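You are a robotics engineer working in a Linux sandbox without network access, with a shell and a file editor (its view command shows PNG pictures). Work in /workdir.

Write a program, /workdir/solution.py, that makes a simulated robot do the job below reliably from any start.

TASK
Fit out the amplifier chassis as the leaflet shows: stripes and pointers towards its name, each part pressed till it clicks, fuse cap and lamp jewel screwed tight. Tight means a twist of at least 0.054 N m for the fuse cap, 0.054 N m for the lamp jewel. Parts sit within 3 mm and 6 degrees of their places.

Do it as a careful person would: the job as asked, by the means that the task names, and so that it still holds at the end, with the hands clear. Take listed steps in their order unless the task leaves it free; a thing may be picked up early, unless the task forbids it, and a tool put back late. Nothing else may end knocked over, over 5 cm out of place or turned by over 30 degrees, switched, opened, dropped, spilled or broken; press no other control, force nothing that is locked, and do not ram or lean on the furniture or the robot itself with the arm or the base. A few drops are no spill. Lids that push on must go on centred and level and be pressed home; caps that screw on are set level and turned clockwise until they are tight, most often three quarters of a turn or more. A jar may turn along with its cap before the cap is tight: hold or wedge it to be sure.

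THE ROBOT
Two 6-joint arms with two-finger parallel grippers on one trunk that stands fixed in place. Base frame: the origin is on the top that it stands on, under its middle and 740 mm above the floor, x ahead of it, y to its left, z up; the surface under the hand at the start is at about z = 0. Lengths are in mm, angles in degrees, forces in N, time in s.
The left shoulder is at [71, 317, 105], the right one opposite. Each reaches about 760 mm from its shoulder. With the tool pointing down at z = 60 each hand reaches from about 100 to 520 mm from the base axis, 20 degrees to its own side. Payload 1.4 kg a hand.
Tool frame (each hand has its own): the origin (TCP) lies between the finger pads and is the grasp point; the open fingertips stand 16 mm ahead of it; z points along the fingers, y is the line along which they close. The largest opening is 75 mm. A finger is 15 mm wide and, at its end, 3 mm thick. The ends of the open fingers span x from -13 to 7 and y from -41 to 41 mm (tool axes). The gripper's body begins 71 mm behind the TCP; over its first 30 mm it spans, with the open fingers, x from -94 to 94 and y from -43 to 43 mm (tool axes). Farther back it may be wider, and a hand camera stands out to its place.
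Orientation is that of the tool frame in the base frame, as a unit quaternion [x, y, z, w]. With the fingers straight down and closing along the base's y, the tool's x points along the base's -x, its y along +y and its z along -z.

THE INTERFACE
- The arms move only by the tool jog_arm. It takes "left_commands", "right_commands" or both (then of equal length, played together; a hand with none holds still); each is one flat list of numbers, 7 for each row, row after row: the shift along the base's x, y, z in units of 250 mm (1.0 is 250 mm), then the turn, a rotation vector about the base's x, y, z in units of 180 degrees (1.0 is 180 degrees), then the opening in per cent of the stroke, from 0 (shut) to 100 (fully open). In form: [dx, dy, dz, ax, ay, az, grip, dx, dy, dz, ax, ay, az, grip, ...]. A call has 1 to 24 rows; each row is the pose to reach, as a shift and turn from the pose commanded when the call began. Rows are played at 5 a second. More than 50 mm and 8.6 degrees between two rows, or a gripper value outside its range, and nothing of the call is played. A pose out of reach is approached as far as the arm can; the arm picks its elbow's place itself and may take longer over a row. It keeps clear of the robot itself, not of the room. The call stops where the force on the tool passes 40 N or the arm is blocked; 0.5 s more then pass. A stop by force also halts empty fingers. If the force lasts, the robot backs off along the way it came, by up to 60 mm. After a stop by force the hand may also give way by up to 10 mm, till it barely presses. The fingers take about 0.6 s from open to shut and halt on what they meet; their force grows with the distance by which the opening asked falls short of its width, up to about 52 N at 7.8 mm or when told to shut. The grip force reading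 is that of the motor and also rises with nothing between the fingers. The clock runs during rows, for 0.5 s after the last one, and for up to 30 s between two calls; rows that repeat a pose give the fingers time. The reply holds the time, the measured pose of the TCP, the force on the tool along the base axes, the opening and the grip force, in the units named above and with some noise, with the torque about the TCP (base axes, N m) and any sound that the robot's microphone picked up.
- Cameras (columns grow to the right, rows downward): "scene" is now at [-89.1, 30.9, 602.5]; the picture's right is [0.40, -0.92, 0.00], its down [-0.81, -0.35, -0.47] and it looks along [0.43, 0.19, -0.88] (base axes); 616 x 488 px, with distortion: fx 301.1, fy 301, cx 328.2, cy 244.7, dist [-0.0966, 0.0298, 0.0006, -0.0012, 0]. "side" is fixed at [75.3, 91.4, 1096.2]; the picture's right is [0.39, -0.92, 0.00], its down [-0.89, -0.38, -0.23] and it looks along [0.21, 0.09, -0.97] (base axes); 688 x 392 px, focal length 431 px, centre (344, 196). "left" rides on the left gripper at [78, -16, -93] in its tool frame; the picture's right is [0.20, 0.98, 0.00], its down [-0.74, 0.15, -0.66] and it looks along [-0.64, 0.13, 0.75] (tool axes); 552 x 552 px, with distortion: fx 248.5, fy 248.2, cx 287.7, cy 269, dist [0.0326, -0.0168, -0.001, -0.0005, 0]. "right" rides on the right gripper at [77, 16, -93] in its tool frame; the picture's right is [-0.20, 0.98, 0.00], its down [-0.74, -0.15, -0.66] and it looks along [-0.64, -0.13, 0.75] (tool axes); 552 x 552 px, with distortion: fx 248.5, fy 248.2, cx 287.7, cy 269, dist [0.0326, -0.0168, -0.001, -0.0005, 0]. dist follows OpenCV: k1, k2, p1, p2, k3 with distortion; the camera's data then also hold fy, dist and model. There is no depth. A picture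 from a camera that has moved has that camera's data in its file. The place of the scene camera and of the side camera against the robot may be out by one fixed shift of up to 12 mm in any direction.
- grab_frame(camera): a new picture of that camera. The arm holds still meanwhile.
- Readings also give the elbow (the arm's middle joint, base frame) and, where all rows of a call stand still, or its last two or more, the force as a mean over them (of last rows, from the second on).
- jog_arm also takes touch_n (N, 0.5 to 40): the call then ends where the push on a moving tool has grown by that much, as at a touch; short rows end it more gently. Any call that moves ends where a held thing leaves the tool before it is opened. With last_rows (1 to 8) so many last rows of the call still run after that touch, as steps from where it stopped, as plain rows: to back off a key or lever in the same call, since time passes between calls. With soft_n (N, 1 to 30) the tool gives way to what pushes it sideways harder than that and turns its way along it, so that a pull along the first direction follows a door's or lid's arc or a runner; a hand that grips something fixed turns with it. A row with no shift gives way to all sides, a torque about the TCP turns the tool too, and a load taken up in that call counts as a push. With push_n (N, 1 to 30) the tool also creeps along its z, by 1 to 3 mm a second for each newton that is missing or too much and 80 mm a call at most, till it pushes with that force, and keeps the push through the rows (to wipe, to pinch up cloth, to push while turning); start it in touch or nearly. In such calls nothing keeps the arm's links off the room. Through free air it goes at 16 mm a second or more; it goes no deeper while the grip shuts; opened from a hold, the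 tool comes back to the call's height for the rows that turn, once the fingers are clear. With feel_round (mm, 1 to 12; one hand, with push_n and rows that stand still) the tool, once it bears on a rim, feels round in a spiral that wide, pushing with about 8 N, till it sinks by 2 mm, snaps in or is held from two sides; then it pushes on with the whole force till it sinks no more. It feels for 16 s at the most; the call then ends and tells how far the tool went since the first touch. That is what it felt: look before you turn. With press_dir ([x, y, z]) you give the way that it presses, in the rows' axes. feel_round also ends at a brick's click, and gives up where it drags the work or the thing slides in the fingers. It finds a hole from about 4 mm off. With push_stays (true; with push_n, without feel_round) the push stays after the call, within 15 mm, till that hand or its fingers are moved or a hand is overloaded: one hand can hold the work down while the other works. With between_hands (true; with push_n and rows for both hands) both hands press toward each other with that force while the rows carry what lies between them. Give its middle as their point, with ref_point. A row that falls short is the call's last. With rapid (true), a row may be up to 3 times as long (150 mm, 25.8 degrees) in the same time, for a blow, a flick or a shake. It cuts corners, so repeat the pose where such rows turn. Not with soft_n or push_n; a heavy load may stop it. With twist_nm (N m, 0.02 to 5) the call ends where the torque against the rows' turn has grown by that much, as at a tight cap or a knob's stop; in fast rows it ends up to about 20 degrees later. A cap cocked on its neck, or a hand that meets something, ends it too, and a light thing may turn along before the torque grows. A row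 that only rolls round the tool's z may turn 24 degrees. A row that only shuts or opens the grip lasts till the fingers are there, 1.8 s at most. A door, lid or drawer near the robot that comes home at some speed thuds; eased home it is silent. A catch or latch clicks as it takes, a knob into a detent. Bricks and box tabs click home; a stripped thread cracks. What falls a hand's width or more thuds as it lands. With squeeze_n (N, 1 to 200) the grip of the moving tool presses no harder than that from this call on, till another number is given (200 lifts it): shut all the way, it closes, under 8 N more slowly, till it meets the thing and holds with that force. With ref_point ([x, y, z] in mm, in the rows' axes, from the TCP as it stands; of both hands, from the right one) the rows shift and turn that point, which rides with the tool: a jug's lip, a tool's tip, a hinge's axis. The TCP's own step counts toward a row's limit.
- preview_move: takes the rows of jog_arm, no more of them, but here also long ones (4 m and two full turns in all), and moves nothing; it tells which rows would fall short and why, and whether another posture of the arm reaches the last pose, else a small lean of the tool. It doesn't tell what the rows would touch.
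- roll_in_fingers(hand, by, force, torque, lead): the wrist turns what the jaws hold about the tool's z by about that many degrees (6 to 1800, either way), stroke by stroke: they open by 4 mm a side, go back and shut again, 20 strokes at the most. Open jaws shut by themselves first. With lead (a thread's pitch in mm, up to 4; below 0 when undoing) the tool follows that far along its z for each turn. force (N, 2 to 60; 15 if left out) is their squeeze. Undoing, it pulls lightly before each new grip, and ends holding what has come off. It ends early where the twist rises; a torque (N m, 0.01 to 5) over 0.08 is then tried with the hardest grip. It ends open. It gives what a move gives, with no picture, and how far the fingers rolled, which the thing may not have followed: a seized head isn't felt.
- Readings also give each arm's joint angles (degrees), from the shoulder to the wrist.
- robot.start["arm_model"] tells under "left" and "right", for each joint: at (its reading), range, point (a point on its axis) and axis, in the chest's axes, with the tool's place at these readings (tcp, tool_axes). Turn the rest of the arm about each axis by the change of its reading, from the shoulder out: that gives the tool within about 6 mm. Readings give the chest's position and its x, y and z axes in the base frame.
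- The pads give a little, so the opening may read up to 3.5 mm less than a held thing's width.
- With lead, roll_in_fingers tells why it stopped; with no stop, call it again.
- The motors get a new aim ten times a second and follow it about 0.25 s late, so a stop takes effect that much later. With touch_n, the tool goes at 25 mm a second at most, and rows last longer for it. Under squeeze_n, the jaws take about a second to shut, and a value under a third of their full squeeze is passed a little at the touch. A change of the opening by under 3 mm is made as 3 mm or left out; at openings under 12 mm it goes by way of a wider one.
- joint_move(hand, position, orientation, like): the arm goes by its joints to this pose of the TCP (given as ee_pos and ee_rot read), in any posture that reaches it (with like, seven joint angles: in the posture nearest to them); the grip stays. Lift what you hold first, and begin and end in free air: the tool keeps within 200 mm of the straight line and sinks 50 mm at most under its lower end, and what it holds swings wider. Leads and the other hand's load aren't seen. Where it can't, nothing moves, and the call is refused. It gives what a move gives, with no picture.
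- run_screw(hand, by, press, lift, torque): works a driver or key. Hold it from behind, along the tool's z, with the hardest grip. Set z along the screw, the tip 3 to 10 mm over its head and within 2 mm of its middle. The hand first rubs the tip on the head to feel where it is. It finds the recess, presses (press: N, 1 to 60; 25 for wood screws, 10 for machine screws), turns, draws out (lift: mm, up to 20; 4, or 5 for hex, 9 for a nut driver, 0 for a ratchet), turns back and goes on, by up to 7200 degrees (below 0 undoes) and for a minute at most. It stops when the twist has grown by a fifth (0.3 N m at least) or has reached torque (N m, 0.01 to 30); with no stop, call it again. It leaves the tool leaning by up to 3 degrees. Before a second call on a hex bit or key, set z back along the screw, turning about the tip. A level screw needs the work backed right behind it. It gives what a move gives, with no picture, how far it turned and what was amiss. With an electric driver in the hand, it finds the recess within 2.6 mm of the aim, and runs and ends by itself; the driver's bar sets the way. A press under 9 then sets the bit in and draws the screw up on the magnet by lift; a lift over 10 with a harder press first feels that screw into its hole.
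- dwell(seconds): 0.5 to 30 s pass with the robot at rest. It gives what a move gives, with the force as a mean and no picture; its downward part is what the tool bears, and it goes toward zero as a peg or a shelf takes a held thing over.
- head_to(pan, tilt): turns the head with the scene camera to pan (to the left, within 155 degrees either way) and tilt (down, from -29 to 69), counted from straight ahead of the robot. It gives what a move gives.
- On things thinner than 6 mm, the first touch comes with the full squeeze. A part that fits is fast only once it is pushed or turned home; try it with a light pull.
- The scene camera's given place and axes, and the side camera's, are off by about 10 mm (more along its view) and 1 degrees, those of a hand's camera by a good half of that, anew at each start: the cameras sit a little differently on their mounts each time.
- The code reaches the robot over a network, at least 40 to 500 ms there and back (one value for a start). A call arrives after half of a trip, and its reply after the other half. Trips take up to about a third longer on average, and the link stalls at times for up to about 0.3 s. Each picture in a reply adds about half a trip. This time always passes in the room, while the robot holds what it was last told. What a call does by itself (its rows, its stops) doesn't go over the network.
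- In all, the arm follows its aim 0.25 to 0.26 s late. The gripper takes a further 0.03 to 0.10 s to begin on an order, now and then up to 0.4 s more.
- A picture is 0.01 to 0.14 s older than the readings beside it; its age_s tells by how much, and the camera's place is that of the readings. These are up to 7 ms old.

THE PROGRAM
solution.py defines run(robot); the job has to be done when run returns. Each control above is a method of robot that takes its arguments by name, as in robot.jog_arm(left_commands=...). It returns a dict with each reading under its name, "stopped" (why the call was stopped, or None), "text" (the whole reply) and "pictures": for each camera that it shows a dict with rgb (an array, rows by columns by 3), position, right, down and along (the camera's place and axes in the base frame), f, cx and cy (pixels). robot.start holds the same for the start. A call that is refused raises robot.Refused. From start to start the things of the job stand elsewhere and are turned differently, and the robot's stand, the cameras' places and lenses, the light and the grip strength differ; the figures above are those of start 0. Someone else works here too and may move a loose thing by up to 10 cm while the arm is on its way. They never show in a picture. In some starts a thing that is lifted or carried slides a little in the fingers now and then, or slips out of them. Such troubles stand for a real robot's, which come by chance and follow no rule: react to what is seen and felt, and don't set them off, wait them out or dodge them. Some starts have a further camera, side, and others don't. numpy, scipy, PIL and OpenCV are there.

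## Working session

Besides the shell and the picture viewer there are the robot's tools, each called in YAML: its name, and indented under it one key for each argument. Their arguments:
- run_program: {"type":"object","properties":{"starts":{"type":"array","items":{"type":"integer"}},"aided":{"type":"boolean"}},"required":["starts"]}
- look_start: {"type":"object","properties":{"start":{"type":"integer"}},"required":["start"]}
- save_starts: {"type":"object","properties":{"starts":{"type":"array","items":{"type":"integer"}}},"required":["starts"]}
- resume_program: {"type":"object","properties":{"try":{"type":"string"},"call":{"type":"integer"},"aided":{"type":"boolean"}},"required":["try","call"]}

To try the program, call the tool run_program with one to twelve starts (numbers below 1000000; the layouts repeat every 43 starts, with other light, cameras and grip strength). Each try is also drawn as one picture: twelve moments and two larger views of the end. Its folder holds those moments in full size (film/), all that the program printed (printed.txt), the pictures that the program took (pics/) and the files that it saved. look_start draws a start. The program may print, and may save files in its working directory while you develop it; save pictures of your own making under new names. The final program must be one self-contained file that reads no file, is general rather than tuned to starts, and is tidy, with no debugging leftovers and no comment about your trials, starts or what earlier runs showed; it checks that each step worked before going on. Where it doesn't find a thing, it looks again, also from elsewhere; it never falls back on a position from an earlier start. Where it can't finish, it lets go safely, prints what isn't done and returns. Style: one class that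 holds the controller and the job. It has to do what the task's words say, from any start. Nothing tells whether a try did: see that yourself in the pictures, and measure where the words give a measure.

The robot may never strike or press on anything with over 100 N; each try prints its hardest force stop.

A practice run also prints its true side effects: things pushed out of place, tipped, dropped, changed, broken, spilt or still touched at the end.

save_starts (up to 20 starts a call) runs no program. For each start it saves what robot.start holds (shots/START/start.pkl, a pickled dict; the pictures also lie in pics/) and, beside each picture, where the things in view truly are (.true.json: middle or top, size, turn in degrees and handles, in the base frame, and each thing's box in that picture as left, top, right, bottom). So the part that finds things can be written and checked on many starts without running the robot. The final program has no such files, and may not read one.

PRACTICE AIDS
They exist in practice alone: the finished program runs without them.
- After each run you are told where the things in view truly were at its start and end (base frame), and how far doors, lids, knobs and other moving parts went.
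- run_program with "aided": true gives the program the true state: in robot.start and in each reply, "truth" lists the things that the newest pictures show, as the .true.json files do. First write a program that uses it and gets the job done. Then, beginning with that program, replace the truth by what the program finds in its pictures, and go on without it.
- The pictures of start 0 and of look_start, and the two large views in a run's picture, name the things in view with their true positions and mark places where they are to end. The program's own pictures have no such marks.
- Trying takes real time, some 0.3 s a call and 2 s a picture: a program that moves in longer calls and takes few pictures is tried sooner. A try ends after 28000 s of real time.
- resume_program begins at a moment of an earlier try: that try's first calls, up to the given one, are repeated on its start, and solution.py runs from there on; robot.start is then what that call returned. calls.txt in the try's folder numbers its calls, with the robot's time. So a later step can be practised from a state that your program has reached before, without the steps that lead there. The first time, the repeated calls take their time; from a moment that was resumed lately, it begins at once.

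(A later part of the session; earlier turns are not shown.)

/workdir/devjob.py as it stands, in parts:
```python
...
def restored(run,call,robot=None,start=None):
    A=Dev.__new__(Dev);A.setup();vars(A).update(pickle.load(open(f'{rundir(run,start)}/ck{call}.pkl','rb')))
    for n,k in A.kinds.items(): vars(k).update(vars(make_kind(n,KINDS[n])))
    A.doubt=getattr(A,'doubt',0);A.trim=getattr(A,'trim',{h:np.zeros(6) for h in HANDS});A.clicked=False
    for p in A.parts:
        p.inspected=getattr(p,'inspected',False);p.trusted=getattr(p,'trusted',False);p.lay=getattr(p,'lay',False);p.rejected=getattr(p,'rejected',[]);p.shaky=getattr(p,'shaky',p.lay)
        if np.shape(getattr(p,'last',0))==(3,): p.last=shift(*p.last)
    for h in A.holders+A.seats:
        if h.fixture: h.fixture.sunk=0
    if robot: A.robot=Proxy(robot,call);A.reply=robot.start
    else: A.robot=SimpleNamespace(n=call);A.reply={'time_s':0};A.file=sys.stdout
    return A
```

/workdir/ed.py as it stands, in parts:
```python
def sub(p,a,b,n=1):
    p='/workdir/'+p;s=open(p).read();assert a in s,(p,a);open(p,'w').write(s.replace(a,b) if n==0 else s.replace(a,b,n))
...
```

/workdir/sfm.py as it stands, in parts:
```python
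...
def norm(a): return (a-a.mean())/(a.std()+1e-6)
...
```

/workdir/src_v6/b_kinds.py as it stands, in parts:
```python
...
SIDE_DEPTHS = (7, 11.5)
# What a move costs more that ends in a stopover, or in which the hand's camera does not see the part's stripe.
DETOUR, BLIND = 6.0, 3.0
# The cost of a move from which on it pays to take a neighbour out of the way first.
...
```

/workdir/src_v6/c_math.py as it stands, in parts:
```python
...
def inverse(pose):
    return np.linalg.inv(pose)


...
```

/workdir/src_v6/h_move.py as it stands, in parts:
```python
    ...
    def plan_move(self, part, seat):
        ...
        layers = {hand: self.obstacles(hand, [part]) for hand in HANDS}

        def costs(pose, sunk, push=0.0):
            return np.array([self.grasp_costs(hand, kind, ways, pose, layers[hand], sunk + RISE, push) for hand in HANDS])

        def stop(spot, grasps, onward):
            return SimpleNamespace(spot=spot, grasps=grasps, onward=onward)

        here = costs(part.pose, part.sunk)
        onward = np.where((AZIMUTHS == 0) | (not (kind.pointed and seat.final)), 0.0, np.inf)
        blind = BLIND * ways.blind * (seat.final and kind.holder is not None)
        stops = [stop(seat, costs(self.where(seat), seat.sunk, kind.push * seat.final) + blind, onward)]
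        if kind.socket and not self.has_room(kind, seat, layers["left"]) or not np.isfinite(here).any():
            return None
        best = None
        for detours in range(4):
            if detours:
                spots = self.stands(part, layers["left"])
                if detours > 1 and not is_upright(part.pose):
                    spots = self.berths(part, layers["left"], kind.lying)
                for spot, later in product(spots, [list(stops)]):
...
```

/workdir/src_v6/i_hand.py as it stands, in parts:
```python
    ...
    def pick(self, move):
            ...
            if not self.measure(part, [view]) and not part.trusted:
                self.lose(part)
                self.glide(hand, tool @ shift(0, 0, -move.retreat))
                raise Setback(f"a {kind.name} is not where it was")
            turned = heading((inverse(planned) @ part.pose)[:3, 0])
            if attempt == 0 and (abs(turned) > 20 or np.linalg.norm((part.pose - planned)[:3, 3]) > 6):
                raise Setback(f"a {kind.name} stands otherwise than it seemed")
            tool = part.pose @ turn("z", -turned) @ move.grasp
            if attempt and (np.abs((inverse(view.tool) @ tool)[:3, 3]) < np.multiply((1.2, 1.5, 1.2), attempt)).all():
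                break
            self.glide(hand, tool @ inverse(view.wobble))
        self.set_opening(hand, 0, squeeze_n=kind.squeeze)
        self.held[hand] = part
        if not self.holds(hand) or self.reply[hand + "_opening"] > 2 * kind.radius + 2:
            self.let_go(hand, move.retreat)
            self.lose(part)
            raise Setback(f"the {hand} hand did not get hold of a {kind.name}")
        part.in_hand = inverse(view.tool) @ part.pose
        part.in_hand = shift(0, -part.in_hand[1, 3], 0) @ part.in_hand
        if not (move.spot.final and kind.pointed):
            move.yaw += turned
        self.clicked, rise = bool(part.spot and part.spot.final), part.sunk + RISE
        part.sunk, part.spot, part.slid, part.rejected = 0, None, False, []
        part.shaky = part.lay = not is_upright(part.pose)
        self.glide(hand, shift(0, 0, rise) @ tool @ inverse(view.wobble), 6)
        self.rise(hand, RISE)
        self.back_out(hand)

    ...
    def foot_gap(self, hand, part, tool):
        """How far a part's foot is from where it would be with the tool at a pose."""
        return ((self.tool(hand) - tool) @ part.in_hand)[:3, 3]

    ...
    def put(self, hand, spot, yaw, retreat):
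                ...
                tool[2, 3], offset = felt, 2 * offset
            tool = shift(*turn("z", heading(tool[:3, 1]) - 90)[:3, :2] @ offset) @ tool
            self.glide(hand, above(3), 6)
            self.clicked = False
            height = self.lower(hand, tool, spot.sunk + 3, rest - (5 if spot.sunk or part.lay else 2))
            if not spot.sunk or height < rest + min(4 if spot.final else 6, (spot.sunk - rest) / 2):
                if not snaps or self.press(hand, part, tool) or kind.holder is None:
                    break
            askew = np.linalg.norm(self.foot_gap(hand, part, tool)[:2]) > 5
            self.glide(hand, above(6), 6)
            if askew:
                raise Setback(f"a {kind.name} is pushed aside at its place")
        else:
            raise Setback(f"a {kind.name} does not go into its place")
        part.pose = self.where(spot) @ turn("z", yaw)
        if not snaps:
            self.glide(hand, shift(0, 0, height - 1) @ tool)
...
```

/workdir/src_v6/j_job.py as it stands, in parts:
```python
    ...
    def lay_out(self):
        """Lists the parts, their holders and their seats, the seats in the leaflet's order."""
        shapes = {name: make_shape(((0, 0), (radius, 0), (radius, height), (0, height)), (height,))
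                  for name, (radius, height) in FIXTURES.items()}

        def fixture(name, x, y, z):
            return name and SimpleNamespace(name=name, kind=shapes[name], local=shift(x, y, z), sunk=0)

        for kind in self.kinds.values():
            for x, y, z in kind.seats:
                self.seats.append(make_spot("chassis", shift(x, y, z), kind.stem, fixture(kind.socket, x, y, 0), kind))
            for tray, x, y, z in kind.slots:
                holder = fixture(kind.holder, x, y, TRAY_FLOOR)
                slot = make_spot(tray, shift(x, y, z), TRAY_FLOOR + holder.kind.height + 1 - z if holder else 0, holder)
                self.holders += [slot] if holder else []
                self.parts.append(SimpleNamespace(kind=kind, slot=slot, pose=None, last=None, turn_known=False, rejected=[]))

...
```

```bash
cd /workdir && cat src/g_find.py
```

```text
    # ------------------------------------------------------------ measuring a part

    def hidden(self, view, points, part):
        """Which of these points lie outside a view, or behind the hand, the chassis or another part."""
        eye = view.pose[:3, 3]
        pixels = project(view, points)
        hidden = ((pixels < 3) | (pixels > np.array(view.grey.shape[::-1]) - 4)).any(1)
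        hidden |= self.behind_chassis(view, points)
        distances = np.linalg.norm(points - eye, axis=1, keepdims=True)
        steps = np.arange(70, 165, 2.5)
        rays = eye + ((points - eye) / distances)[:, None] * steps[:, None]
        hidden |= (inside_gripper(view.opening, carry(inverse(view.tool), rays)) & (steps < distances - 3)).any(1)
        rays = np.linspace(points, eye, 50)[1:]
        for other in self.parts:
            if other is not part and other.pose is not None:
                local = carry(inverse(other.pose), rays)
                if np.hypot(local[::2, ::8, 0], local[::2, ::8, 1]).min(initial=99) < 35:
                    hidden |= inside_body(other.kind.profile, local, 1.0).any(0)
        return hidden

    def part_outline(self, view, part, pose, shape, striped=False):
        """Points and tangents of the edges that a part at this pose shows in a view, in the part's frame."""
        eye = carry(inverse(pose), view.pose[None, :3, 3])[0]
        points, tangents = body_outline(shape, eye)
        if striped:
            points, tangents = (np.vstack(pair) for pair in zip((points, tangents), stripe_outline(part.kind)))
        shown = ~behind_body(shape, points, eye) & ~self.hidden(view, carry(pose, points), part)
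        if shape is part.kind:
            shown &= points[:, 2] >= part.sunk - 1
        return points[shown], tangents[shown]

    def shape_of(self, part):
        """The shape that a part shows where it stands: with the holder or socket, if it sticks in one."""
        if part.spot and part.kind.holder:
            fixture = part.spot.fixture
            return with_fixture(part.kind, fixture, self.fixture_pose(part.spot)[2, 3] + fixture.kind.height - part.foot)
        return part.kind

    def fit_part(self, part, pose, views, spread, frame=None, shape=None, striped=False, reaches=(10, 4, 2)):
        """Lays a part's outline on the edges of the views, moving it within a spread about a frame.

        Returns its pose and the share of its outline that lies on an edge."""
        frame = pose if frame is None else frame
        within = inverse(frame) @ pose

        def outlines(step):
            moved = frame @ to_pose(step)
            for view in views:
                points, tangents = self.part_outline(view, part, moved @ within, shape or part.kind, striped)
                yield view, moved, carry(within, points), tangents @ within[:3, :3].T, np.zeros(len(points))

        step, _, support = fit_outline(outlines, np.array(spread, float), reaches)
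        return frame @ to_pose(step) @ within, support

    # ------------------------------------------------------------ finding a part

    def ground(self, points):
        """Height of the table, of a tray's floor or of the chassis' top under these points."""
        heights = np.zeros(points.shape[:-1])
        for name, half, top in (("left", TRAY_HALF, TRAY_FLOOR), ("right", TRAY_HALF, TRAY_FLOOR),
                                ("chassis", FURNITURE[0][1:4:2], CHASSIS_TOP)):
            heights[(np.abs(carry(inverse(self.place(name)), points)[..., :2]) < half).all(-1)] = top
        return heights

    def prepare(self, views, part):
        """Prepares views for a part: their tints, and the pixels that nothing else accounts for."""
        shapes = [carry(other.pose, other.kind.hull) for other in self.parts if other is not part and other.pose is not None]
        shapes += [self.leaflet(30), *(carry(self.chassis, box_points(*box, 0, top, 30)) for *box, top in FURNITURE[1:])]
        shapes += [turned_points([(62, 0), (62, 150)], 30) + [*base[:2], 0] for base in self.base.values()]
        if part.kind.clarity < 1:
            shapes += [carry(self.chassis @ shift(*place), box_points(-2 - tall / 2, 2 + tall / 2, -2 - wide / 2, 2 + wide / 2, 0, 0, 30))
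                       for _, place, wide, tall in MARKS]
            shapes += [carry(self.fixture_pose(spot), spot.fixture.kind.hull + 4 * unit(spot.fixture.kind.hull * [1, 1, 0] + 1e-6))
                       for spot in self.seats + self.holders if spot.fixture and spot.fixture.name not in (part.kind.holder, part.kind.socket)]
        box, lid = (carry(self.chassis, box_points(*FURNITURE[0][:4], low, 0, 30)) for low in (-CHASSIS_TOP, 0))
        for view in views:
            if not hasattr(view, "tints"):
                view.tints = tints(view.rgb / view.grey_level)
            view.open = np.ones_like(view.free)
            for shape, value in ((box, 0), (lid, 1), *((shape, 0) for shape in shapes)):
                ahead = shape[(shape - view.pose[:3, 3]) @ view.pose[:3, 2] > 10]
                if len(ahead):
                    cv2.fillConvexPoly(view.open, cv2.convexHull(np.round(project(view, ahead)).astype(np.int32)), value)
            view.open *= view.free

    def paint_scores(self, kind, poses, views, benefit=0.12):
        """How well the views show a kind's colours on it, and not beside it, at each of these poses (up to 1).

        What no view shows gets some benefit of the doubt."""
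        feet, axes = poses[:, None, :3, 3].astype(np.float32), poses[:, None, :3, 2].astype(np.float32)
        front, aside, height, tint, share = kind.dabs.T
        total, seen = 0.0, 0.0
        for view in views:
            across = unit(np.cross(axes, view.pose[:3, 3].astype(np.float32) - feet))
            points = feet + front[:, None] * np.cross(across, axes) + aside[:, None] * across + height[:, None] * axes
            column, row = np.moveaxis(np.rint(project(view, points)).astype(np.int32), -1, 0)
            row, column = row.clip(0, len(view.open) - 1), column.clip(0, view.open.shape[1] - 1)
            total += view.tints[tint.astype(int), row, column] * view.open[row, column]
            seen += view.open[row, column]
        return (total + benefit) / (seen + 0.3) @ share

    def candidates(self, part, views, centre, reach):
        """The few poses round a place, upright or lying, at which the views show a part's colours best."""
        kind = part.kind
        spots = level_grid([*centre[:2], 0], reach, reach, 4).reshape(-1, 3)
        poses = [shift(*spots[:, :2].T, self.ground(spots))]
        spots = level_grid([*centre[:2], 0], reach, reach, 4 + kind.radius / 3).reshape(-1, 3)
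        lying = turn("z", np.arange(0, 360, 15)) @ turn("y", 90) @ shift(0, 0, -kind.height / 2)
        poses.append((shift(*spots[:, :2].T, self.ground(spots) + kind.radius)[:, None] @ lying).reshape(-1, 4, 4))
        for group, spread in zip(poses, ((4, 4, 1, 1, 1, 0), (5, 5, 5, 10, 10, 0))):
            scores = np.concatenate([self.paint_scores(kind, chunk, views) for chunk in np.array_split(group, 8)])
            middles = carry(group, [(0, 0, kind.height / 2)])[:, 0]
            for point in part.rejected:
                scores[np.linalg.norm(middles - point, axis=1) < kind.radius + 6] = -1
            for _ in range(3):
                best = scores.argmax()
                if scores[best] < 0.25:
                    break
                frame, down = group[best] @ shift(0, 0, kind.height / 2), shift(0, 0, -kind.height / 2)
                step = search(lambda steps: self.paint_scores(kind, frame @ to_pose(steps) @ down, views)
                              - 0.004 * ((steps / np.add(spread, 1e-9)) ** 2).sum(1), np.array(spread), 4, 600)
                yield frame @ to_pose(step) @ down
                alike = group[:, :3, 2] @ group[best, :3, 2] > 0
                scores[alike & (np.linalg.norm(middles - middles[best], axis=1) < kind.height / 2 + 5)] = -1

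    def judge(self, part, pose, views):
        """A part's pose fitted to the views, how well they show its colours there, and how much of its outline."""
        if is_upright(pose):
            pose, _ = self.fit_part(part, pose, views, (2.5, 2.5, 0.2, 0.1, 0.1, 0), level(part.kind, pose), self.shape_of(part))
        else:
            pose, _ = self.fit_part(part, pose, views, (2, 2, 2, 0, 2, 3), level(part.kind, pose))
        return pose, *self.evidence(part, pose, views)

    def judge_lying(self, part, pose, views):
        """Like judge, for a rough pose of a part that lies flat or leans on something."""
        kind, found = part.kind, []
        flat = level(kind, pose)
        flat[2, 3] = self.ground(flat[None, :3, 3])[0]
        for start, leaning in ((flat @ kind.lying, 0.04), (pose, 1))[:len(views)]:
            for size, reaches in ((1, (20, 10)), (0.5, (8, 4, 2))):
                spread = size * np.array((7, 7, 5 * leaning, 0, 8 * leaning, 11))
                start, _ = self.fit_part(part, start, views, spread, level(kind, start), reaches=reaches)
            paint, support = self.evidence(part, start, views)
            found.append((support + 0.3 * paint - 0.03 * leaning, start, paint, support))
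        return max(found, key=lambda fit: fit[0])[1:]

    def evidence(self, part, pose, views):
        """How well the views show a part's colours at a pose, and how much of its outline."""
        counts = [len(self.part_outline(view, part, pose, part.kind)[0]) for view in views]
        supports = [self.fit_part(part, pose, [view], (1.5, 1.5, 1.5, 0.3, 0.3, 0.3), level(part.kind, pose), reaches=(5, 2))[1]
                    for view in views]
        support = np.dot(counts, supports) / (sum(counts) + 10) / part.kind.clarity
        return self.paint_scores(part.kind, pose[None], views, 0.02)[0], support

    def stripe_scores(self, part, view, yaws):
        """For each turn of a part: how well a view shows its stripe there, and how much of it the view could show."""
        line = stripe_line(part.kind, 2.5)[1:-1]
        lines = carry(turn("z", yaws), np.vstack([line + [0, k * (STRIPE_WIDTH / 2 + 2), 0] for k in (0, -1, 1)]))
        middles = lines[:, :len(line)].reshape(-1, 3)
        eye = carry(inverse(part.pose), view.pose[None, :3, 3])[0]
        facing = (unit(middles * [1, 1, 0]) * unit(eye - middles)).sum(1) > 0.1
        shown = (facing & ~self.hidden(view, carry(part.pose, middles), part)).reshape(len(yaws), -1)
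        values = sample(np.float32(view.tints[TINTS.index("yellow")]), project(view, carry(part.pose, lines)))
        on, left, right = np.split(values, 3, 1)
        return ((on - np.maximum(left, right)).clip(0) * shown).mean(1), shown.mean(1)

    def find_stripe(self, part, views):
        """Turns a part's pose to where the views show its stripe, or else to where they could not have shown it.

        The turn counts as known once a view has faced the stripe from near by."""
        yaws = np.arange(-180, 180, 3)
        totals, shown = np.swapaxes([self.stripe_scores(part, view, yaws) for view in views], 0, 1)
        scores = np.convolve(np.tile(totals.sum(0) / (shown.sum(0) + 0.2), 3), [0.25, 0.5, 0.25], "same")[len(yaws):-len(yaws)]
        best = scores.argmax()
        if scores[best] < 0.22:
            part.turn_known &= shown[:, yaws == 0].max() < 0.7 or not facing_stripe(part.pose, views)
            if not part.turn_known:
                seen = np.convolve(np.tile(shown.sum(0), 3), np.ones(15) / 15, "same")[len(yaws):-len(yaws)]
                part.pose = part.pose @ turn("z", yaws[(seen + np.abs(yaws) / 900).argmin()])
            return
        pose = part.pose @ turn("z", yaws[best])
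        facing = facing_stripe(pose, [view for view, total in zip(views, totals) if total[best] > 0.15])
        if facing:
            fits = [self.fit_part(part, pose, [view], (0.3, 0.3, 0, 0, 0, 4), None, self.shape_of(part), True, (3, 2))[0] for view in facing]
            yaw = np.median([heading((inverse(pose) @ fit)[:3, 0]) for fit in fits]) + yaws[best]
            part.pose = part.pose @ turn("z", yaw / 3 if part.turn_known and abs(yaw) < 6.5 else yaw)
            part.turn_known = True
        elif not part.turn_known or abs(yaws[best]) > 30:
            part.pose, part.turn_known = pose, False

    def find_pointer(self, part, views):
        """Turns a part's pose to where the nearest clear view shows the dark line on its top."""
        dabs = np.array([(-radius, aside, part.kind.height + 0.4) for aside in (0, -0.5, 0.5, -1.8, 1.8) for radius in range(1, 10)])
        steps = np.array(list(product(range(-4, 5), range(-4, 5), range(-180, 180, 8))))
        top = carry(part.pose, dabs[:1])
        distance = lambda view: np.linalg.norm(view.pose[:3, 3] - top)

        def score(view, steps):
            x, y, yaw = steps.T
            poses = part.pose @ shift(x, y, 0) @ turn("z", yaw)
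            shades = np.log(sample(view.grey, project(view, carry(poses, dabs))) + 15).reshape(len(steps), 5, -1)
            return (shades[:, 3:].min(1) - shades[:, :3].mean(1)).clip(-0.1).mean(1) - 0.004 * (x * x + y * y)

        for view in sorted(views, key=distance):
            if distance(view) < 280 and not self.hidden(view, top, part).any():
                best = steps[score(view, steps).argmax()]
                best = best + search(lambda changes: score(view, best + changes), np.array([0.5, 0.5, 5]), 5, 400)
                part.turn_known = score(view, best[None])[0] > 0.4
                if part.turn_known:
                    part.pose = part.pose @ turn("z", best[2])
                    return

    def find_turn(self, part, views):
        (self.find_pointer if part.kind.pointer else self.find_stripe)(part, views)

    def inspect(self, part):
        """Looks at a standing part from the side where its stripe is thought to be, till its turn is known."""
        views = []
        while len(views) < 4 and not part.turn_known:
            stripe = carry(part.pose, [(0, 0, part.kind.stem + 10)])[0]
            views.append(self.look(stripe, 165, views, [part], unit(-part.pose[:3, 0] + [0, 0, 1.2])))
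            if not self.measure(part, views):
                self.lose(part)
                raise Setback(f"a {part.kind.name} is not where it was")

    def resting(self, part):
        """The pose that a part has by what it stands on or in; a lying part's is taken as it is."""
        if not is_upright(part.pose):
            return part.pose
        return shift(*(self.where(part.spot) if part.spot else part.pose)[:2, 3], part.foot) @ turn("z", heading(part.pose[:3, 0]))

    def measure(self, part, views, least=0.3):
        """Measures a resting part anew. False if the views don't show it where it was."""
        self.prepare(views, part)
        start = self.resting(part)
        pose, paint, support = self.judge(part, start, views)
        if support + 0.3 * np.clip(paint, 0, 0.5) < least:
            return False
        part.pose = pose
        if part.kind.pointed and is_upright(pose):
            self.find_turn(part, views)
        if part.spot:
            part.pose = shift(*(start - pose)[:3, 3] / 2) @ part.pose
        return True

    def best_match(self, part, views, expected, reach):
        """The pose round an expected one at which the views show a part best, or None."""
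        self.prepare(views, part)
        rivals = [other for other in self.parts if other is not part and other.pose is not None]
        centre, best = level(part.kind, expected)[:3, 3], (-np.inf, None)
        for part.pose in (expected, *self.candidates(part, views, centre, reach)):
            self.note_support(part)
            if all(np.linalg.norm(middle(part) - point) > part.kind.radius + 3 for point in part.rejected):
                part.pose, paint, support = (self.judge if is_upright(part.pose) else self.judge_lying)(part, self.resting(part), views)
                sureness = min(paint + 1.6 * support, 5 * paint, 4.5 * support)
                rank = sureness - np.linalg.norm(middle(part) - centre) / 500
                if sureness > 0.85 and rank > best[0] and not any(overlap(part, other) for other in rivals):
                    best = (rank, part.pose)
        part.pose = None
        return best[1]

    def look(self, point, distance, earlier=(), without=(), side=None):
        """A view of a point, by the nearer hand if it can."""
        nearer = min(HANDS, key=lambda hand: np.linalg.norm(self.base[hand] - point))
        for hand in (nearer, self.other(nearer)):
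            try:
                self.set_opening(hand, OPEN)
                return self.look_at(hand, point, distance, earlier, without, side)
            except Setback as setback:
                last = setback
        raise last

    def lose(self, part):
        part.last, part.pose, part.turn_known = part.pose, None, False

    def locate(self, part, views=()):
        """Looks for a missing part, first round the place where it was last, then further and further away."""
        last = level(part.kind, part.last)[:3, 3]
        views = list(views) if sum(in_sight(view, last[None])[0] for view in views) > 1 else []
        rounds = [(0, 0)] * 2 + [radius * turn("z", angle)[:2, 0] for radius in (110, 220) for angle in range(90, 450, 60)]
        for offset in rounds:
            spot = last + [*offset, 0]
            spot[2] = self.ground(spot[None])[0] + 20
            self.unseen = [turned_points([(200, part.kind.height + 15), (0, part.kind.height + 15)], 1.3) + last * [1, 1, 0]]
            try:
                match = self.best_match(part, views, part.last, 280) if views else None
                if match is not None:
                    if self.confirm(part, match):
                        part.trusted = np.linalg.norm(middle(part) - last) < 8
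                        return
                    part.rejected.append(level(part.kind, match)[:3, 3])
                for _ in range(1 if views else 2):
                    views = [*views[-4:], self.look(spot, 210, views[-2:])]
            except Setback:
                continue
            finally:
                self.unseen = []
        part.rejected = []
        raise Setback(f"a {part.kind.name} is not to be found")

    def confirm(self, part, pose):
        """Takes two close views of where a part seems to be, and measures it if it is there."""
        part.pose, views = pose, []
        try:
            for _ in range(2):
                views.append(self.look(middle(part), 165, views, [part]))
        finally:
            part.pose = None
        part.pose = self.best_match(part, views, pose, 30)
        if part.pose is not None:
            self.note_support(part)
            if is_upright(part.pose) and not self.measure(part, views):
                part.pose = None
        return part.pose is not None

    def note_support(self, part):
        """Notes from a part's pose whether it stands in a holder or a socket, and how high."""
        part.sunk, part.foot, part.spot = 0, self.ground(part.pose[None, :3, 3])[0], None
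        part.inspected = part.trusted = False
        for spot in self.seats + self.holders:
            gap = self.where(spot)[:3, 3] - part.pose[:3, 3]
            if suits(spot, part) and is_upright(part.pose) and np.linalg.norm(gap[:2]) < 5:
                rest = part.kind.rest if spot.final else 0
                part.sunk, part.foot, part.spot = spot.sunk - rest, self.where(spot)[2, 3] + rest, spot
```

```bash
cd /workdir && python3 - <<'E'
from ed import *
sub('src/j_job.py','''SimpleNamespace(kind=kind, slot=slot, pose=None, last=None, turn_known=False, rejected=[]))''','''SimpleNamespace(kind=kind, slot=slot, pose=None, last=None, turn_known=False, rejected=[], tried=[]))''')
sub('src/i_hand.py','''            if attempt and (np.abs(''','''            part.tried += [] if attempt else [tool]
            if attempt and (np.abs(''')
sub('src/i_hand.py','''part.sunk, part.spot, part.slid, part.rejected = 0, None, False, []''','''part.sunk, part.spot, part.slid, part.rejected, part.tried = 0, None, False, [], []''')
sub('src/h_move.py','''        here = costs(part.pose, part.sunk)
''','''        here = costs(part.pose, part.sunk)
        for tried in part.tried:
            gaps = inverse(tried) @ part.pose @ ways.tool
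            here += FAILED * ((np.linalg.norm(gaps[..., :3, 3], axis=-1) < 10) & (np.trace(gaps, axis1=-2, axis2=-1) > 3.9))
''')
sub('src/b_kinds.py','''# What a move costs more that ends in a stopover, or in which the hand's camera does not see the part's stripe.
DETOUR, BLIND = 6.0, 3.0''','''# What a move costs more that ends in a stopover, in which the hand's camera does not see the part's stripe,
# or whose grasp is much like one that has just failed.
DETOUR, BLIND, FAILED = 6.0, 3.0, 6.0''')
sub('src/i_hand.py','''            askew = np.linalg.norm(self.foot_gap(hand, part, tool)[:2]) > 5''','''            askew = spot.final and np.linalg.norm(self.foot_gap(hand, part, tool)[:2]) > 5''')
sub('devjob.py',"p.rejected=getattr(p,'rejected',[]);","p.rejected=getattr(p,'rejected',[]);p.tried=getattr(p,'tried',[]);")
E
python3 build.py && ./full.sh "A.most=12"; cat src/e_plan.py
```

```text
    # ------------------------------------------------------------ keeping clear

    def leaflet(self, pitch):
        """Points on the leaflet that leans behind the chassis."""
        points = box_points(185, 345, -330, 220, 0, 0, pitch)
        points[:, 2] = np.minimum((points[:, 0] - 175) * 2.2, 280) - CHASSIS_TOP
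        return carry(self.chassis, points)

    def furniture(self):
        """Clouds of points on all that stands on the table apart from the parts."""
        clouds = [self.leaflet(1.3), *(carry(self.chassis, box_points(*box, top, top, 1.3)) for *box, top in FURNITURE)]
        for spot in self.seats + self.holders:
            if spot.fixture:
                clouds.append(carry(self.fixture_pose(spot), spot.fixture.kind.cloud))
        for tray in map(self.place, HANDS):
            x, y = TRAY_HALF
            floor = box_points(-x, x, -y, y, TRAY_FLOOR, TRAY_FLOOR, 1.3)
            floor[(np.abs(floor[:, :2]) > (x - 7, y - 7)).any(1), 2] = TRAY_RIM
            clouds.append(carry(tray, floor))
        clouds.append(turned_points([(55, 700), (0, 700)], 1.3))
        return clouds

    def obstacles(self, hand, without=()):
        """Height layers of everything that this hand must keep clear of."""
        clouds = self.furniture()
        for other, base in self.base.items():
            radius, height = (62, 150) if other == hand else (100, 450)
            clouds.append(turned_points([(radius, height), (0, height)], 1.3) + [*base[:2], 0])
            clouds.append(box_points(-45, 45, -110, 110, 8, 8, 1.3) + [*base[:2], 0])
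        for part in self.parts:
            if part.pose is not None and all(part is not other for other in (*without, *self.held.values())):
                clouds.append(carry(part.pose, part.kind.cloud))
        clouds += self.unseen
        return height_layers(clouds)

    def hand_points(self, hand):
        """Points on the hand and on what it holds, in the tool frame."""
        part = self.held[hand]
        if part is None:
            return gripper_points(self.opening[hand])
        return np.vstack([gripper_points(self.reply[hand + "_opening"]), carry(part.in_hand, part.kind.hull)])

    def route(self, hand, goal, layers):
        """Joint angles along a way to a goal that keeps well clear, or None."""
        start, points = self.aimed_joints(hand), self.hand_points(hand)
        ends = clearance(layers, self.true_tool(hand, np.array([start, goal])), points)
        low, high = self.joint_range(hand)
        best = (np.inf, None, -99)
        for count, wildness in ((1, 0.0), (60, 0.5), (120, 1.0), (240, 1.6), (300, 1.0), (300, 2.2)):
            lift = np.array([0, -14, -4, -4, 0, 0]) * self.rng.uniform(0, 2, (count, 2, 1))
            noise = self.rng.normal(size=(count, 2, 6)) * [4, 4, 9, 9, 4, 8]
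            shares = np.sort(self.rng.uniform(-0.3, 1.3, (count, 2, 1)).clip(0, 1), 1)
            vias = np.clip(start + shares * (goal - start) + wildness * (lift + noise), low + 3, high - 3)
            vias[..., 2] = np.maximum(vias[..., 2], 36)
            paths = np.concatenate([np.tile(start, (count, 1, 1)), vias, np.tile(goal, (count, 1, 1))], 1)
            steps = np.diff(paths, axis=1)
            share = (np.arange(12)[:, None] + 0.5) / 12
            room = clearance(layers, self.true_tool(hand, paths[:, :3, None] + steps[:, :, None] * share), points)
            lengths = np.linalg.norm(steps * [6, 6, 5, 4, 3, 1.5], axis=-1)
            risk = np.where(room < 0, 200 - 10 * room, (1 - room / MARGINS[-1]) ** 2 * 30)
            costs = ((lengths + 5) * (1 + risk.mean(-1))).sum(1)
            k = costs.argmin()
            if costs[k] < best[0]:
                best = (costs[k], paths[k, 1:], room[k].min())
            if best[2] >= (MARGINS[-1] if count == 1 else min(20, *ends)):
                break
        return best[1] if best[2] >= min(4, *ends) else None

    def travel(self, hand, goal, layers=None):
        """Takes the arm through free air to these joint angles, the other arm out of its way."""
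        other = self.other(hand)
        if not np.isfinite(goal).all():
            raise Setback(f"the {hand} arm does not reach that far")
        if not np.array_equal(goal, PARKED) and not self.is_parked(other):
            self.travel(other, PARKED)
        if self.held[hand] is None:
            self.trim[hand] = np.zeros(6)
        path = self.route(hand, goal, self.obstacles(hand) if layers is None else layers)
        if path is None:
            raise Setback(f"no free way for the {hand} arm")
        self.follow(hand, path, 35)

    def is_parked(self, hand):
        return np.abs(self.joints(hand) - PARKED).max() < 5

    def other(self, hand):
        return next(other for other in HANDS if other != hand)

    def rise(self, hand, height):
        """Lifts the hand straight up, as far as the arm reaches."""
        start = self.true_tool(hand, self.aimed_joints(hand))
        goals = shift(0, 0, np.linspace(0, height, 13)) @ start
        within = np.cumprod(self.joint_room(hand, self.joints_for(hand, goals[1:])) > 0.5).sum()
        if within:
            self.glide(hand, goals[within])

    def back_out(self, hand):
        """Draws the hand straight out of a tight place: up, or if it is empty also back along its fingers."""
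        start = self.true_tool(hand, self.aimed_joints(hand))
        ways = unit([0, 0, 1] - np.outer([0] if self.held[hand] else [0, 1, 9], start[:3, 2]))
        goals = shift(*np.multiply.outer(ways.T, np.arange(0, 90, 6))) @ start
        room = clearance(self.obstacles(hand), goals, self.hand_points(hand)).clip(None, 10)
        within = np.cumprod(self.joint_room(hand, self.joints_for(hand, goals)) > 0.5, 1)
        room = np.where(within, room, room[:, :1] - 1)
        way = room.sum(1).argmax()
        if room[way].argmax():
            self.glide(hand, goals[way, room[way].argmax()], 8)

    def look_at(self, hand, point, distance, earlier=(), without=(), side=None):
        """Takes a view of a point from about this distance: from a given side, or from elsewhere than the earlier views."""
        count = 5000
        uniform = lambda low, high: self.rng.uniform(low, high, count)
        swing = heading(np.asarray(point) - self.base[hand])
        tools = (turn("z", swing + uniform(-25, 25)) @ turn("y", 180 - uniform(-10, 50)) @ turn("x", uniform(-25, 25))
                 @ turn("z", uniform(-110, 110)))
        ranges = distance * uniform(0.85, 1.0) ** self.rng.choice([1, -1, -4], count)
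        aside = uniform(-1, 1)
        sights = (turn("y", -uniform(8, 30)) @ turn("x", 15 * aside))[:, :3, 2] * ranges[:, None]
        mount = self.camera_mount(hand)[:3, 3]
        tools[:, :3, 3] = point - np.einsum("nij,nj->ni", tools[:, :3, :3], mount + sights)
        joints = self.joints_for(hand, tools)
        usable = self.joint_room(hand, joints) > 3
        tools, joints, ranges, aside = tools[usable], joints[usable], ranges[usable], aside[usable]
        layers = self.obstacles(hand)
        room = clearance(layers, tools, self.hand_points(hand))
        rays = unit(carry(tools, [mount])[:, 0] - point)
        line = point + rays[:, None] * np.linspace(25, distance * 0.8, 20)[:, None]
        blocking = self.obstacles(hand, without)[2] if without else layers[2]
        apart = lambda way: np.degrees(np.arccos((rays @ unit(way)).clip(-1, 1)))
        cost = (((apart([0, 0, 1]) - 28 if side is None else apart(side)) / 12) ** 2 + (np.log(ranges / distance) / 0.2) ** 2
                + 0.5 * aside ** 2 + (MARGINS[-1] - room) / 5 + (line[..., 2] < blocking[map_cells(line)]).sum(1)
                + np.linalg.norm((joints - self.joints(hand)) * [1, 1, 1, 1, 1, 0.5], axis=1) / 60)
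        for view in earlier:
            cost += (12 if side is None else 3) * np.exp(-(apart(view.pose[:3, 3] - point) / 28) ** 2)
        cost[room < 14] = np.inf
        if not np.isfinite(cost).any():
            raise Setback(f"the {hand} camera finds no place to look from")
        self.travel(hand, joints[cost.argmin()], layers)
        self.take_reply(self.robot.dwell(seconds=0.5))
        return self.steady_view(hand)
```

run_program:
  starts: [99,100,101,102,103,104]
  aided: true

```text
start 99: the program ran to its end; ended at 1816 s after 1015 calls; force stops 0; side effects: none; picture: runs/047_start99/film.png
truly, at the start (base frame, mm): filter capacitor middle [340.0, 490.0, 44.0], turned -87.0 degrees; filter capacitor middle [340.0, 330.0, 44.0], turned -80.0 degrees; rectifier valve middle [422.0, 524.0, 23.0], turned -87.0 degrees; power valve middle [417.0, 410.0, 51.0], turned -97.0 degrees; power valve middle [417.0, 330.0, 51.0], turned -95.0 degrees; preamp valve middle [263.0, 490.0, 38.0], turned -81.0 degrees; preamp valve middle [263.0, 410.0, 38.0], turned -102.0 degrees; preamp valve middle [263.0, 330.0, 38.0], turned -82.0 degrees; valve shield middle [417.0, -130.0, 37.0], turned -83.0 degrees; valve shield middle [417.0, -210.0, 37.0], turned -91.0 degrees; valve shield middle [417.0, -290.0, 37.0], turned -95.0 degrees; control knob middle [340.0, -130.0, 15.0], turned -95.0 degrees; control knob middle [340.0, -210.0, 15.0], turned -96.0 degrees; control knob middle [340.0, -290.0, 15.0], turned -91.0 degrees; fuse cap middle [263.0, -210.0, 18.0], turned -90.0 degrees; lamp jewel middle [263.0, -290.0, 15.0], turned -90.0 degrees
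truly, at the end (base frame, mm): glass fuse middle [263.0, -130.0, 21.0], turned -90.0 degrees; filter capacitor middle [413.0, 131.0, 87.0], turned -90.0 degrees; filter capacitor middle [413.0, 69.0, 87.0], turned -90.0 degrees; rectifier valve middle [341.0, 208.0, 99.0], turned -90.0 degrees; power valve middle [341.0, 72.0, 94.0], turned -91.0 degrees; power valve middle [341.0, 140.0, 94.0], turned -89.0 degrees; preamp valve middle [241.0, 484.0, 22.0], turned -81.0 degrees; preamp valve middle [270.0, 170.0, 81.0], turned -89.0 degrees; preamp valve middle [270.0, 118.0, 81.0], turned -90.0 degrees; valve shield middle [417.0, -130.0, 37.0], turned -83.0 degrees; valve shield middle [417.0, -210.0, 37.0], turned -91.0 degrees; valve shield middle [417.0, -290.0, 37.0], turned -95.0 degrees; control knob middle [340.0, -130.0, 15.0], turned -95.0 degrees; control knob middle [340.0, -210.0, 15.0], turned -96.0 degrees; control knob middle [340.0, -290.0, 15.0], turned -91.0 degrees; fuse cap middle [263.0, -210.0, 18.0], turned -90.0 degrees
a filter capacitor stands otherwise than it seemed
a preamp valve is pushed aside at its place
a preamp valve did not stay where it was put
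no hand can bring a preamp valve to its place
a preamp valve is not to be found
a preamp valve is not to be found
a preamp valve is not to be found
a preamp valve is not to be found
a preamp valve is not to be found
a preamp valve is not to be found
a preamp valve is not to be found
a preamp valve is not to be found
done 7

start 100: the program ran to its end; ended at 2438 s after 969 calls; force stops 0; side effects: none; picture: runs/047_start100/film.png
truly, at the start (base frame, mm): filter capacitor middle [358.0, 572.0, 21.0], turned -96.0 degrees; filter capacitor middle [340.0, 380.0, 44.0], turned -80.0 degrees; rectifier valve middle [417.0, 540.0, 56.0], turned -83.0 degrees; power valve middle [417.0, 460.0, 51.0], turned -97.0 degrees; power valve middle [417.0, 380.0, 51.0], turned -95.0 degrees; preamp valve middle [263.0, 540.0, 38.0], turned -81.0 degrees; preamp valve middle [263.0, 460.0, 38.0], turned -102.0 degrees; preamp valve middle [263.0, 380.0, 38.0], turned -82.0 degrees; valve shield middle [417.0, -80.0, 37.0], turned -83.0 degrees; valve shield middle [417.0, -160.0, 37.0], turned -91.0 degrees; valve shield middle [417.0, -240.0, 37.0], turned -95.0 degrees; control knob middle [340.0, -80.0, 15.0], turned -95.0 degrees; control knob middle [340.0, -160.0, 15.0], turned -96.0 degrees; control knob middle [340.0, -240.0, 15.0], turned -91.0 degrees; fuse cap middle [263.0, -160.0, 18.0], turned -90.0 degrees; lamp jewel middle [263.0, -240.0, 15.0], turned -90.0 degrees
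truly, at the end (base frame, mm): filter capacitor middle [412.0, 181.0, 87.0], turned -90.0 degrees; filter capacitor middle [412.0, 119.0, 87.0], turned -90.0 degrees; rectifier valve middle [341.0, 258.0, 99.0], turned -91.0 degrees; power valve middle [340.0, 190.0, 94.0], turned -89.0 degrees; power valve middle [340.0, 122.0, 94.0], turned -90.0 degrees; preamp valve middle [270.0, 168.0, 81.0], turned -92.0 degrees; preamp valve middle [270.0, 272.0, 81.0], turned -92.0 degrees; preamp valve middle [270.0, 220.0, 81.0], turned -90.0 degrees; valve shield middle [270.0, 272.0, 80.0], turned -82.0 degrees; valve shield middle [270.0, 220.0, 80.0], turned -30.0 degrees; valve shield middle [270.0, 168.0, 80.0], turned -83.0 degrees; control knob middle [270.0, 118.0, 60.0], turned -89.0 degrees; control knob middle [270.0, 72.0, 60.0], turned -89.0 degrees; control knob middle [270.0, 26.0, 60.0], turned -90.0 degrees; fuse cap middle [336.0, 67.0, 75.0], turned 70.0 degrees; lamp jewel middle [324.0, 22.0, 61.0], turned -141.0 degrees
a filter capacitor stands otherwise than it seemed
the chassis is fitted out
done 17

start 101: the program ran to its end; ended at 2065 s after 861 calls; force stops 0; side effects: none; picture: runs/047_start101/film.png
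truly, at the start (base frame, mm): filter capacitor middle [340.0, 390.0, 44.0], turned -87.0 degrees; filter capacitor middle [340.0, 230.0, 44.0], turned -80.0 degrees; rectifier valve middle [339.0, 569.0, 19.0], turned 130.0 degrees; power valve middle [417.0, 310.0, 51.0], turned -97.0 degrees; power valve middle [417.0, 230.0, 51.0], turned -95.0 degrees; preamp valve middle [263.0, 390.0, 38.0], turned -81.0 degrees; preamp valve middle [263.0, 310.0, 38.0], turned -102.0 degrees; preamp valve middle [263.0, 230.0, 38.0], turned -82.0 degrees; valve shield middle [417.0, -230.0, 37.0], turned -83.0 degrees; valve shield middle [417.0, -310.0, 37.0], turned -91.0 degrees; valve shield middle [417.0, -390.0, 37.0], turned -95.0 degrees; control knob middle [340.0, -230.0, 15.0], turned -95.0 degrees; control knob middle [340.0, -310.0, 15.0], turned -96.0 degrees; control knob middle [340.0, -390.0, 15.0], turned -91.0 degrees; fuse cap middle [263.0, -310.0, 18.0], turned -90.0 degrees; lamp jewel middle [263.0, -390.0, 15.0], turned -90.0 degrees
truly, at the end (base frame, mm): glass fuse middle [336.0, -83.0, 66.0], turned -91.0 degrees; filter capacitor middle [412.0, 31.0, 87.0], turned -89.0 degrees; filter capacitor middle [411.0, -31.0, 87.0], turned -90.0 degrees; rectifier valve middle [340.0, 108.0, 99.0], turned -89.0 degrees; power valve middle [340.0, 40.0, 94.0], turned -90.0 degrees; power valve middle [340.0, -28.0, 94.0], turned -90.0 degrees; preamp valve middle [270.0, 18.0, 81.0], turned -90.0 degrees; preamp valve middle [270.0, 122.0, 81.0], turned -90.0 degrees; preamp valve middle [270.0, 70.0, 81.0], turned -89.0 degrees; valve shield middle [270.0, 122.0, 80.0], turned 49.0 degrees; valve shield middle [270.0, 70.0, 80.0], turned -10.0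 degrees; valve shield middle [270.0, 18.0, 80.0], turned -20.0 degrees; control knob middle [270.0, -78.0, 60.0], turned -90.0 degrees; control knob middle [270.0, -32.0, 60.0], turned -92.0 degrees; control knob middle [270.0, -124.0, 60.0], turned -89.0 degrees; fuse cap middle [336.0, -83.0, 75.0], turned -90.0 degrees
the chassis is fitted out
done 17

start 102: the program ran to its end; ended at 2061 s after 906 calls; force stops 0; side effects: none; picture: runs/047_start102/film.png
truly, at the start (base frame, mm): filter capacitor middle [290.0, 590.0, 44.0], turned -87.0 degrees; filter capacitor middle [290.0, 430.0, 44.0], turned -80.0 degrees; rectifier valve middle [386.0, 620.0, 24.0], turned 118.0 degrees; power valve middle [292.0, 686.0, 16.0], turned 95.0 degrees; power valve middle [367.0, 430.0, 51.0], turned -95.0 degrees; preamp valve middle [213.0, 590.0, 38.0], turned -81.0 degrees; preamp valve middle [213.0, 510.0, 38.0], turned -102.0 degrees; preamp valve middle [213.0, 430.0, 38.0], turned -82.0 degrees; valve shield middle [367.0, -30.0, 37.0], turned -83.0 degrees; valve shield middle [367.0, -110.0, 37.0], turned -91.0 degrees; valve shield middle [367.0, -190.0, 37.0], turned -95.0 degrees; control knob middle [290.0, -30.0, 15.0], turned -95.0 degrees; control knob middle [290.0, -110.0, 15.0], turned -96.0 degrees; control knob middle [290.0, -190.0, 15.0], turned -91.0 degrees; fuse cap middle [213.0, -110.0, 18.0], turned -90.0 degrees; lamp jewel middle [213.0, -190.0, 15.0], turned -90.0 degrees
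truly, at the end (base frame, mm): filter capacitor middle [362.0, 231.0, 87.0], turned -90.0 degrees; filter capacitor middle [363.0, 169.0, 87.0], turned -90.0 degrees; rectifier valve middle [290.0, 308.0, 99.0], turned -91.0 degrees; power valve middle [291.0, 240.0, 94.0], turned -90.0 degrees; power valve middle [290.0, 172.0, 94.0], turned -90.0 degrees; preamp valve middle [220.0, 218.0, 81.0], turned -91.0 degrees; preamp valve middle [220.0, 270.0, 81.0], turned -92.0 degrees; preamp valve middle [220.0, 322.0, 81.0], turned -91.0 degrees; valve shield middle [220.0, 322.0, 80.0], turned -3.0 degrees; valve shield middle [220.0, 270.0, 80.0], turned -91.0 degrees; valve shield middle [220.0, 218.0, 80.0], turned -47.0 degrees; control knob middle [220.0, 168.0, 60.0], turned -88.0 degrees; control knob middle [220.0, 122.0, 60.0], turned -90.0 degrees; control knob middle [220.0, 76.0, 60.0], turned -89.0 degrees; fuse cap middle [286.0, 117.0, 75.0], turned -50.0 degrees; lamp jewel middle [274.0, 72.0, 61.0], turned -120.0 degrees
the chassis is fitted out
done 17

start 103: the program ran to its end; ended at 1958 s after 842 calls; force stops 0; side effects: none; picture: runs/047_start103/film.png
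truly, at the start (base frame, mm): filter capacitor middle [340.0, 590.0, 44.0], turned -87.0 degrees; filter capacitor middle [340.0, 430.0, 44.0], turned -80.0 degrees; rectifier valve middle [417.0, 590.0, 56.0], turned -83.0 degrees; power valve middle [417.0, 510.0, 51.0], turned -97.0 degrees; power valve middle [417.0, 430.0, 51.0], turned -95.0 degrees; preamp valve middle [263.0, 590.0, 38.0], turned -81.0 degrees; preamp valve middle [263.0, 510.0, 38.0], turned -102.0 degrees; preamp valve middle [263.0, 430.0, 38.0], turned -82.0 degrees; valve shield middle [417.0, -30.0, 37.0], turned -83.0 degrees; valve shield middle [417.0, -110.0, 37.0], turned -91.0 degrees; valve shield middle [417.0, -190.0, 37.0], turned -95.0 degrees; control knob middle [340.0, -30.0, 15.0], turned -95.0 degrees; control knob middle [340.0, -110.0, 15.0], turned -96.0 degrees; control knob middle [340.0, -190.0, 15.0], turned -91.0 degrees; fuse cap middle [263.0, -110.0, 18.0], turned -90.0 degrees; lamp jewel middle [263.0, -190.0, 15.0], turned -90.0 degrees
truly, at the end (base frame, mm): filter capacitor middle [412.0, 231.0, 87.0], turned -90.0 degrees; filter capacitor middle [413.0, 169.0, 87.0], turned -89.0 degrees; rectifier valve middle [340.0, 308.0, 99.0], turned -91.0 degrees; power valve middle [340.0, 240.0, 94.0], turned -89.0 degrees; power valve middle [340.0, 172.0, 94.0], turned -90.0 degrees; preamp valve middle [270.0, 218.0, 81.0], turned -92.0 degrees; preamp valve middle [270.0, 322.0, 81.0], turned -90.0 degrees; preamp valve middle [270.0, 270.0, 81.0], turned -90.0 degrees; valve shield middle [270.0, 322.0, 80.0], turned -142.0 degrees; valve shield middle [270.0, 270.0, 80.0], turned 20.0 degrees; valve shield middle [270.0, 218.0, 80.0], turned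 -95.0 degrees; control knob middle [270.0, 168.0, 60.0], turned -89.0 degrees; control knob middle [270.0, 122.0, 60.0], turned -89.0 degrees; control knob middle [270.0, 76.0, 60.0], turned -90.0 degrees; fuse cap middle [336.0, 117.0, 75.0], turned -58.0 degrees; lamp jewel middle [324.0, 72.0, 61.0], turned -140.0 degrees
the chassis is fitted out
done 17

start 104: the program ran to its end; ended at 2467 s after 926 calls; force stops 0; side effects: none; picture: runs/047_start104/film.png
truly, at the start (base frame, mm): filter capacitor middle [340.0, 590.0, 44.0], turned -87.0 degrees; filter capacitor middle [340.0, 430.0, 44.0], turned -80.0 degrees; rectifier valve middle [413.0, 743.0, 19.0], turned 27.0 degrees; power valve middle [417.0, 510.0, 51.0], turned -97.0 degrees; power valve middle [417.0, 430.0, 51.0], turned -95.0 degrees; preamp valve middle [263.0, 590.0, 38.0], turned -81.0 degrees; preamp valve middle [263.0, 510.0, 38.0], turned -102.0 degrees; preamp valve middle [263.0, 430.0, 38.0], turned -82.0 degrees; valve shield middle [417.0, -30.0, 37.0], turned -83.0 degrees; valve shield middle [417.0, -110.0, 37.0], turned -91.0 degrees; valve shield middle [417.0, -190.0, 37.0], turned -95.0 degrees; control knob middle [340.0, -30.0, 15.0], turned -95.0 degrees; control knob middle [340.0, -110.0, 15.0], turned -96.0 degrees; control knob middle [340.0, -190.0, 15.0], turned -91.0 degrees; fuse cap middle [263.0, -110.0, 18.0], turned -90.0 degrees; lamp jewel middle [263.0, -190.0, 15.0], turned -90.0 degrees
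truly, at the end (base frame, mm): filter capacitor middle [412.0, 231.0, 87.0], turned -90.0 degrees; filter capacitor middle [412.0, 169.0, 87.0], turned -90.0 degrees; rectifier valve middle [340.0, 308.0, 99.0], turned -91.0 degrees; power valve middle [340.0, 240.0, 94.0], turned -90.0 degrees; power valve middle [340.0, 172.0, 94.0], turned -91.0 degrees; preamp valve middle [270.0, 218.0, 81.0], turned -93.0 degrees; preamp valve middle [270.0, 322.0, 81.0], turned -90.0 degrees; preamp valve middle [270.0, 270.0, 81.0], turned -89.0 degrees; valve shield middle [270.0, 322.0, 80.0], turned -143.0 degrees; valve shield middle [270.0, 270.0, 80.0], turned 10.0 degrees; valve shield middle [270.0, 218.0, 80.0], turned 4.0 degrees; control knob middle [270.0, 168.0, 60.0], turned -90.0 degrees; control knob middle [270.0, 122.0, 60.0], turned -89.0 degrees; control knob middle [270.0, 76.0, 60.0], turned -89.0 degrees; fuse cap middle [336.0, 117.0, 75.0], turned -56.0 degrees; lamp jewel middle [324.0, 72.0, 61.0], turned -40.0 degrees
a preamp valve is pushed aside at its place
a control knob is not where it was
the chassis is fitted out
done 17
```

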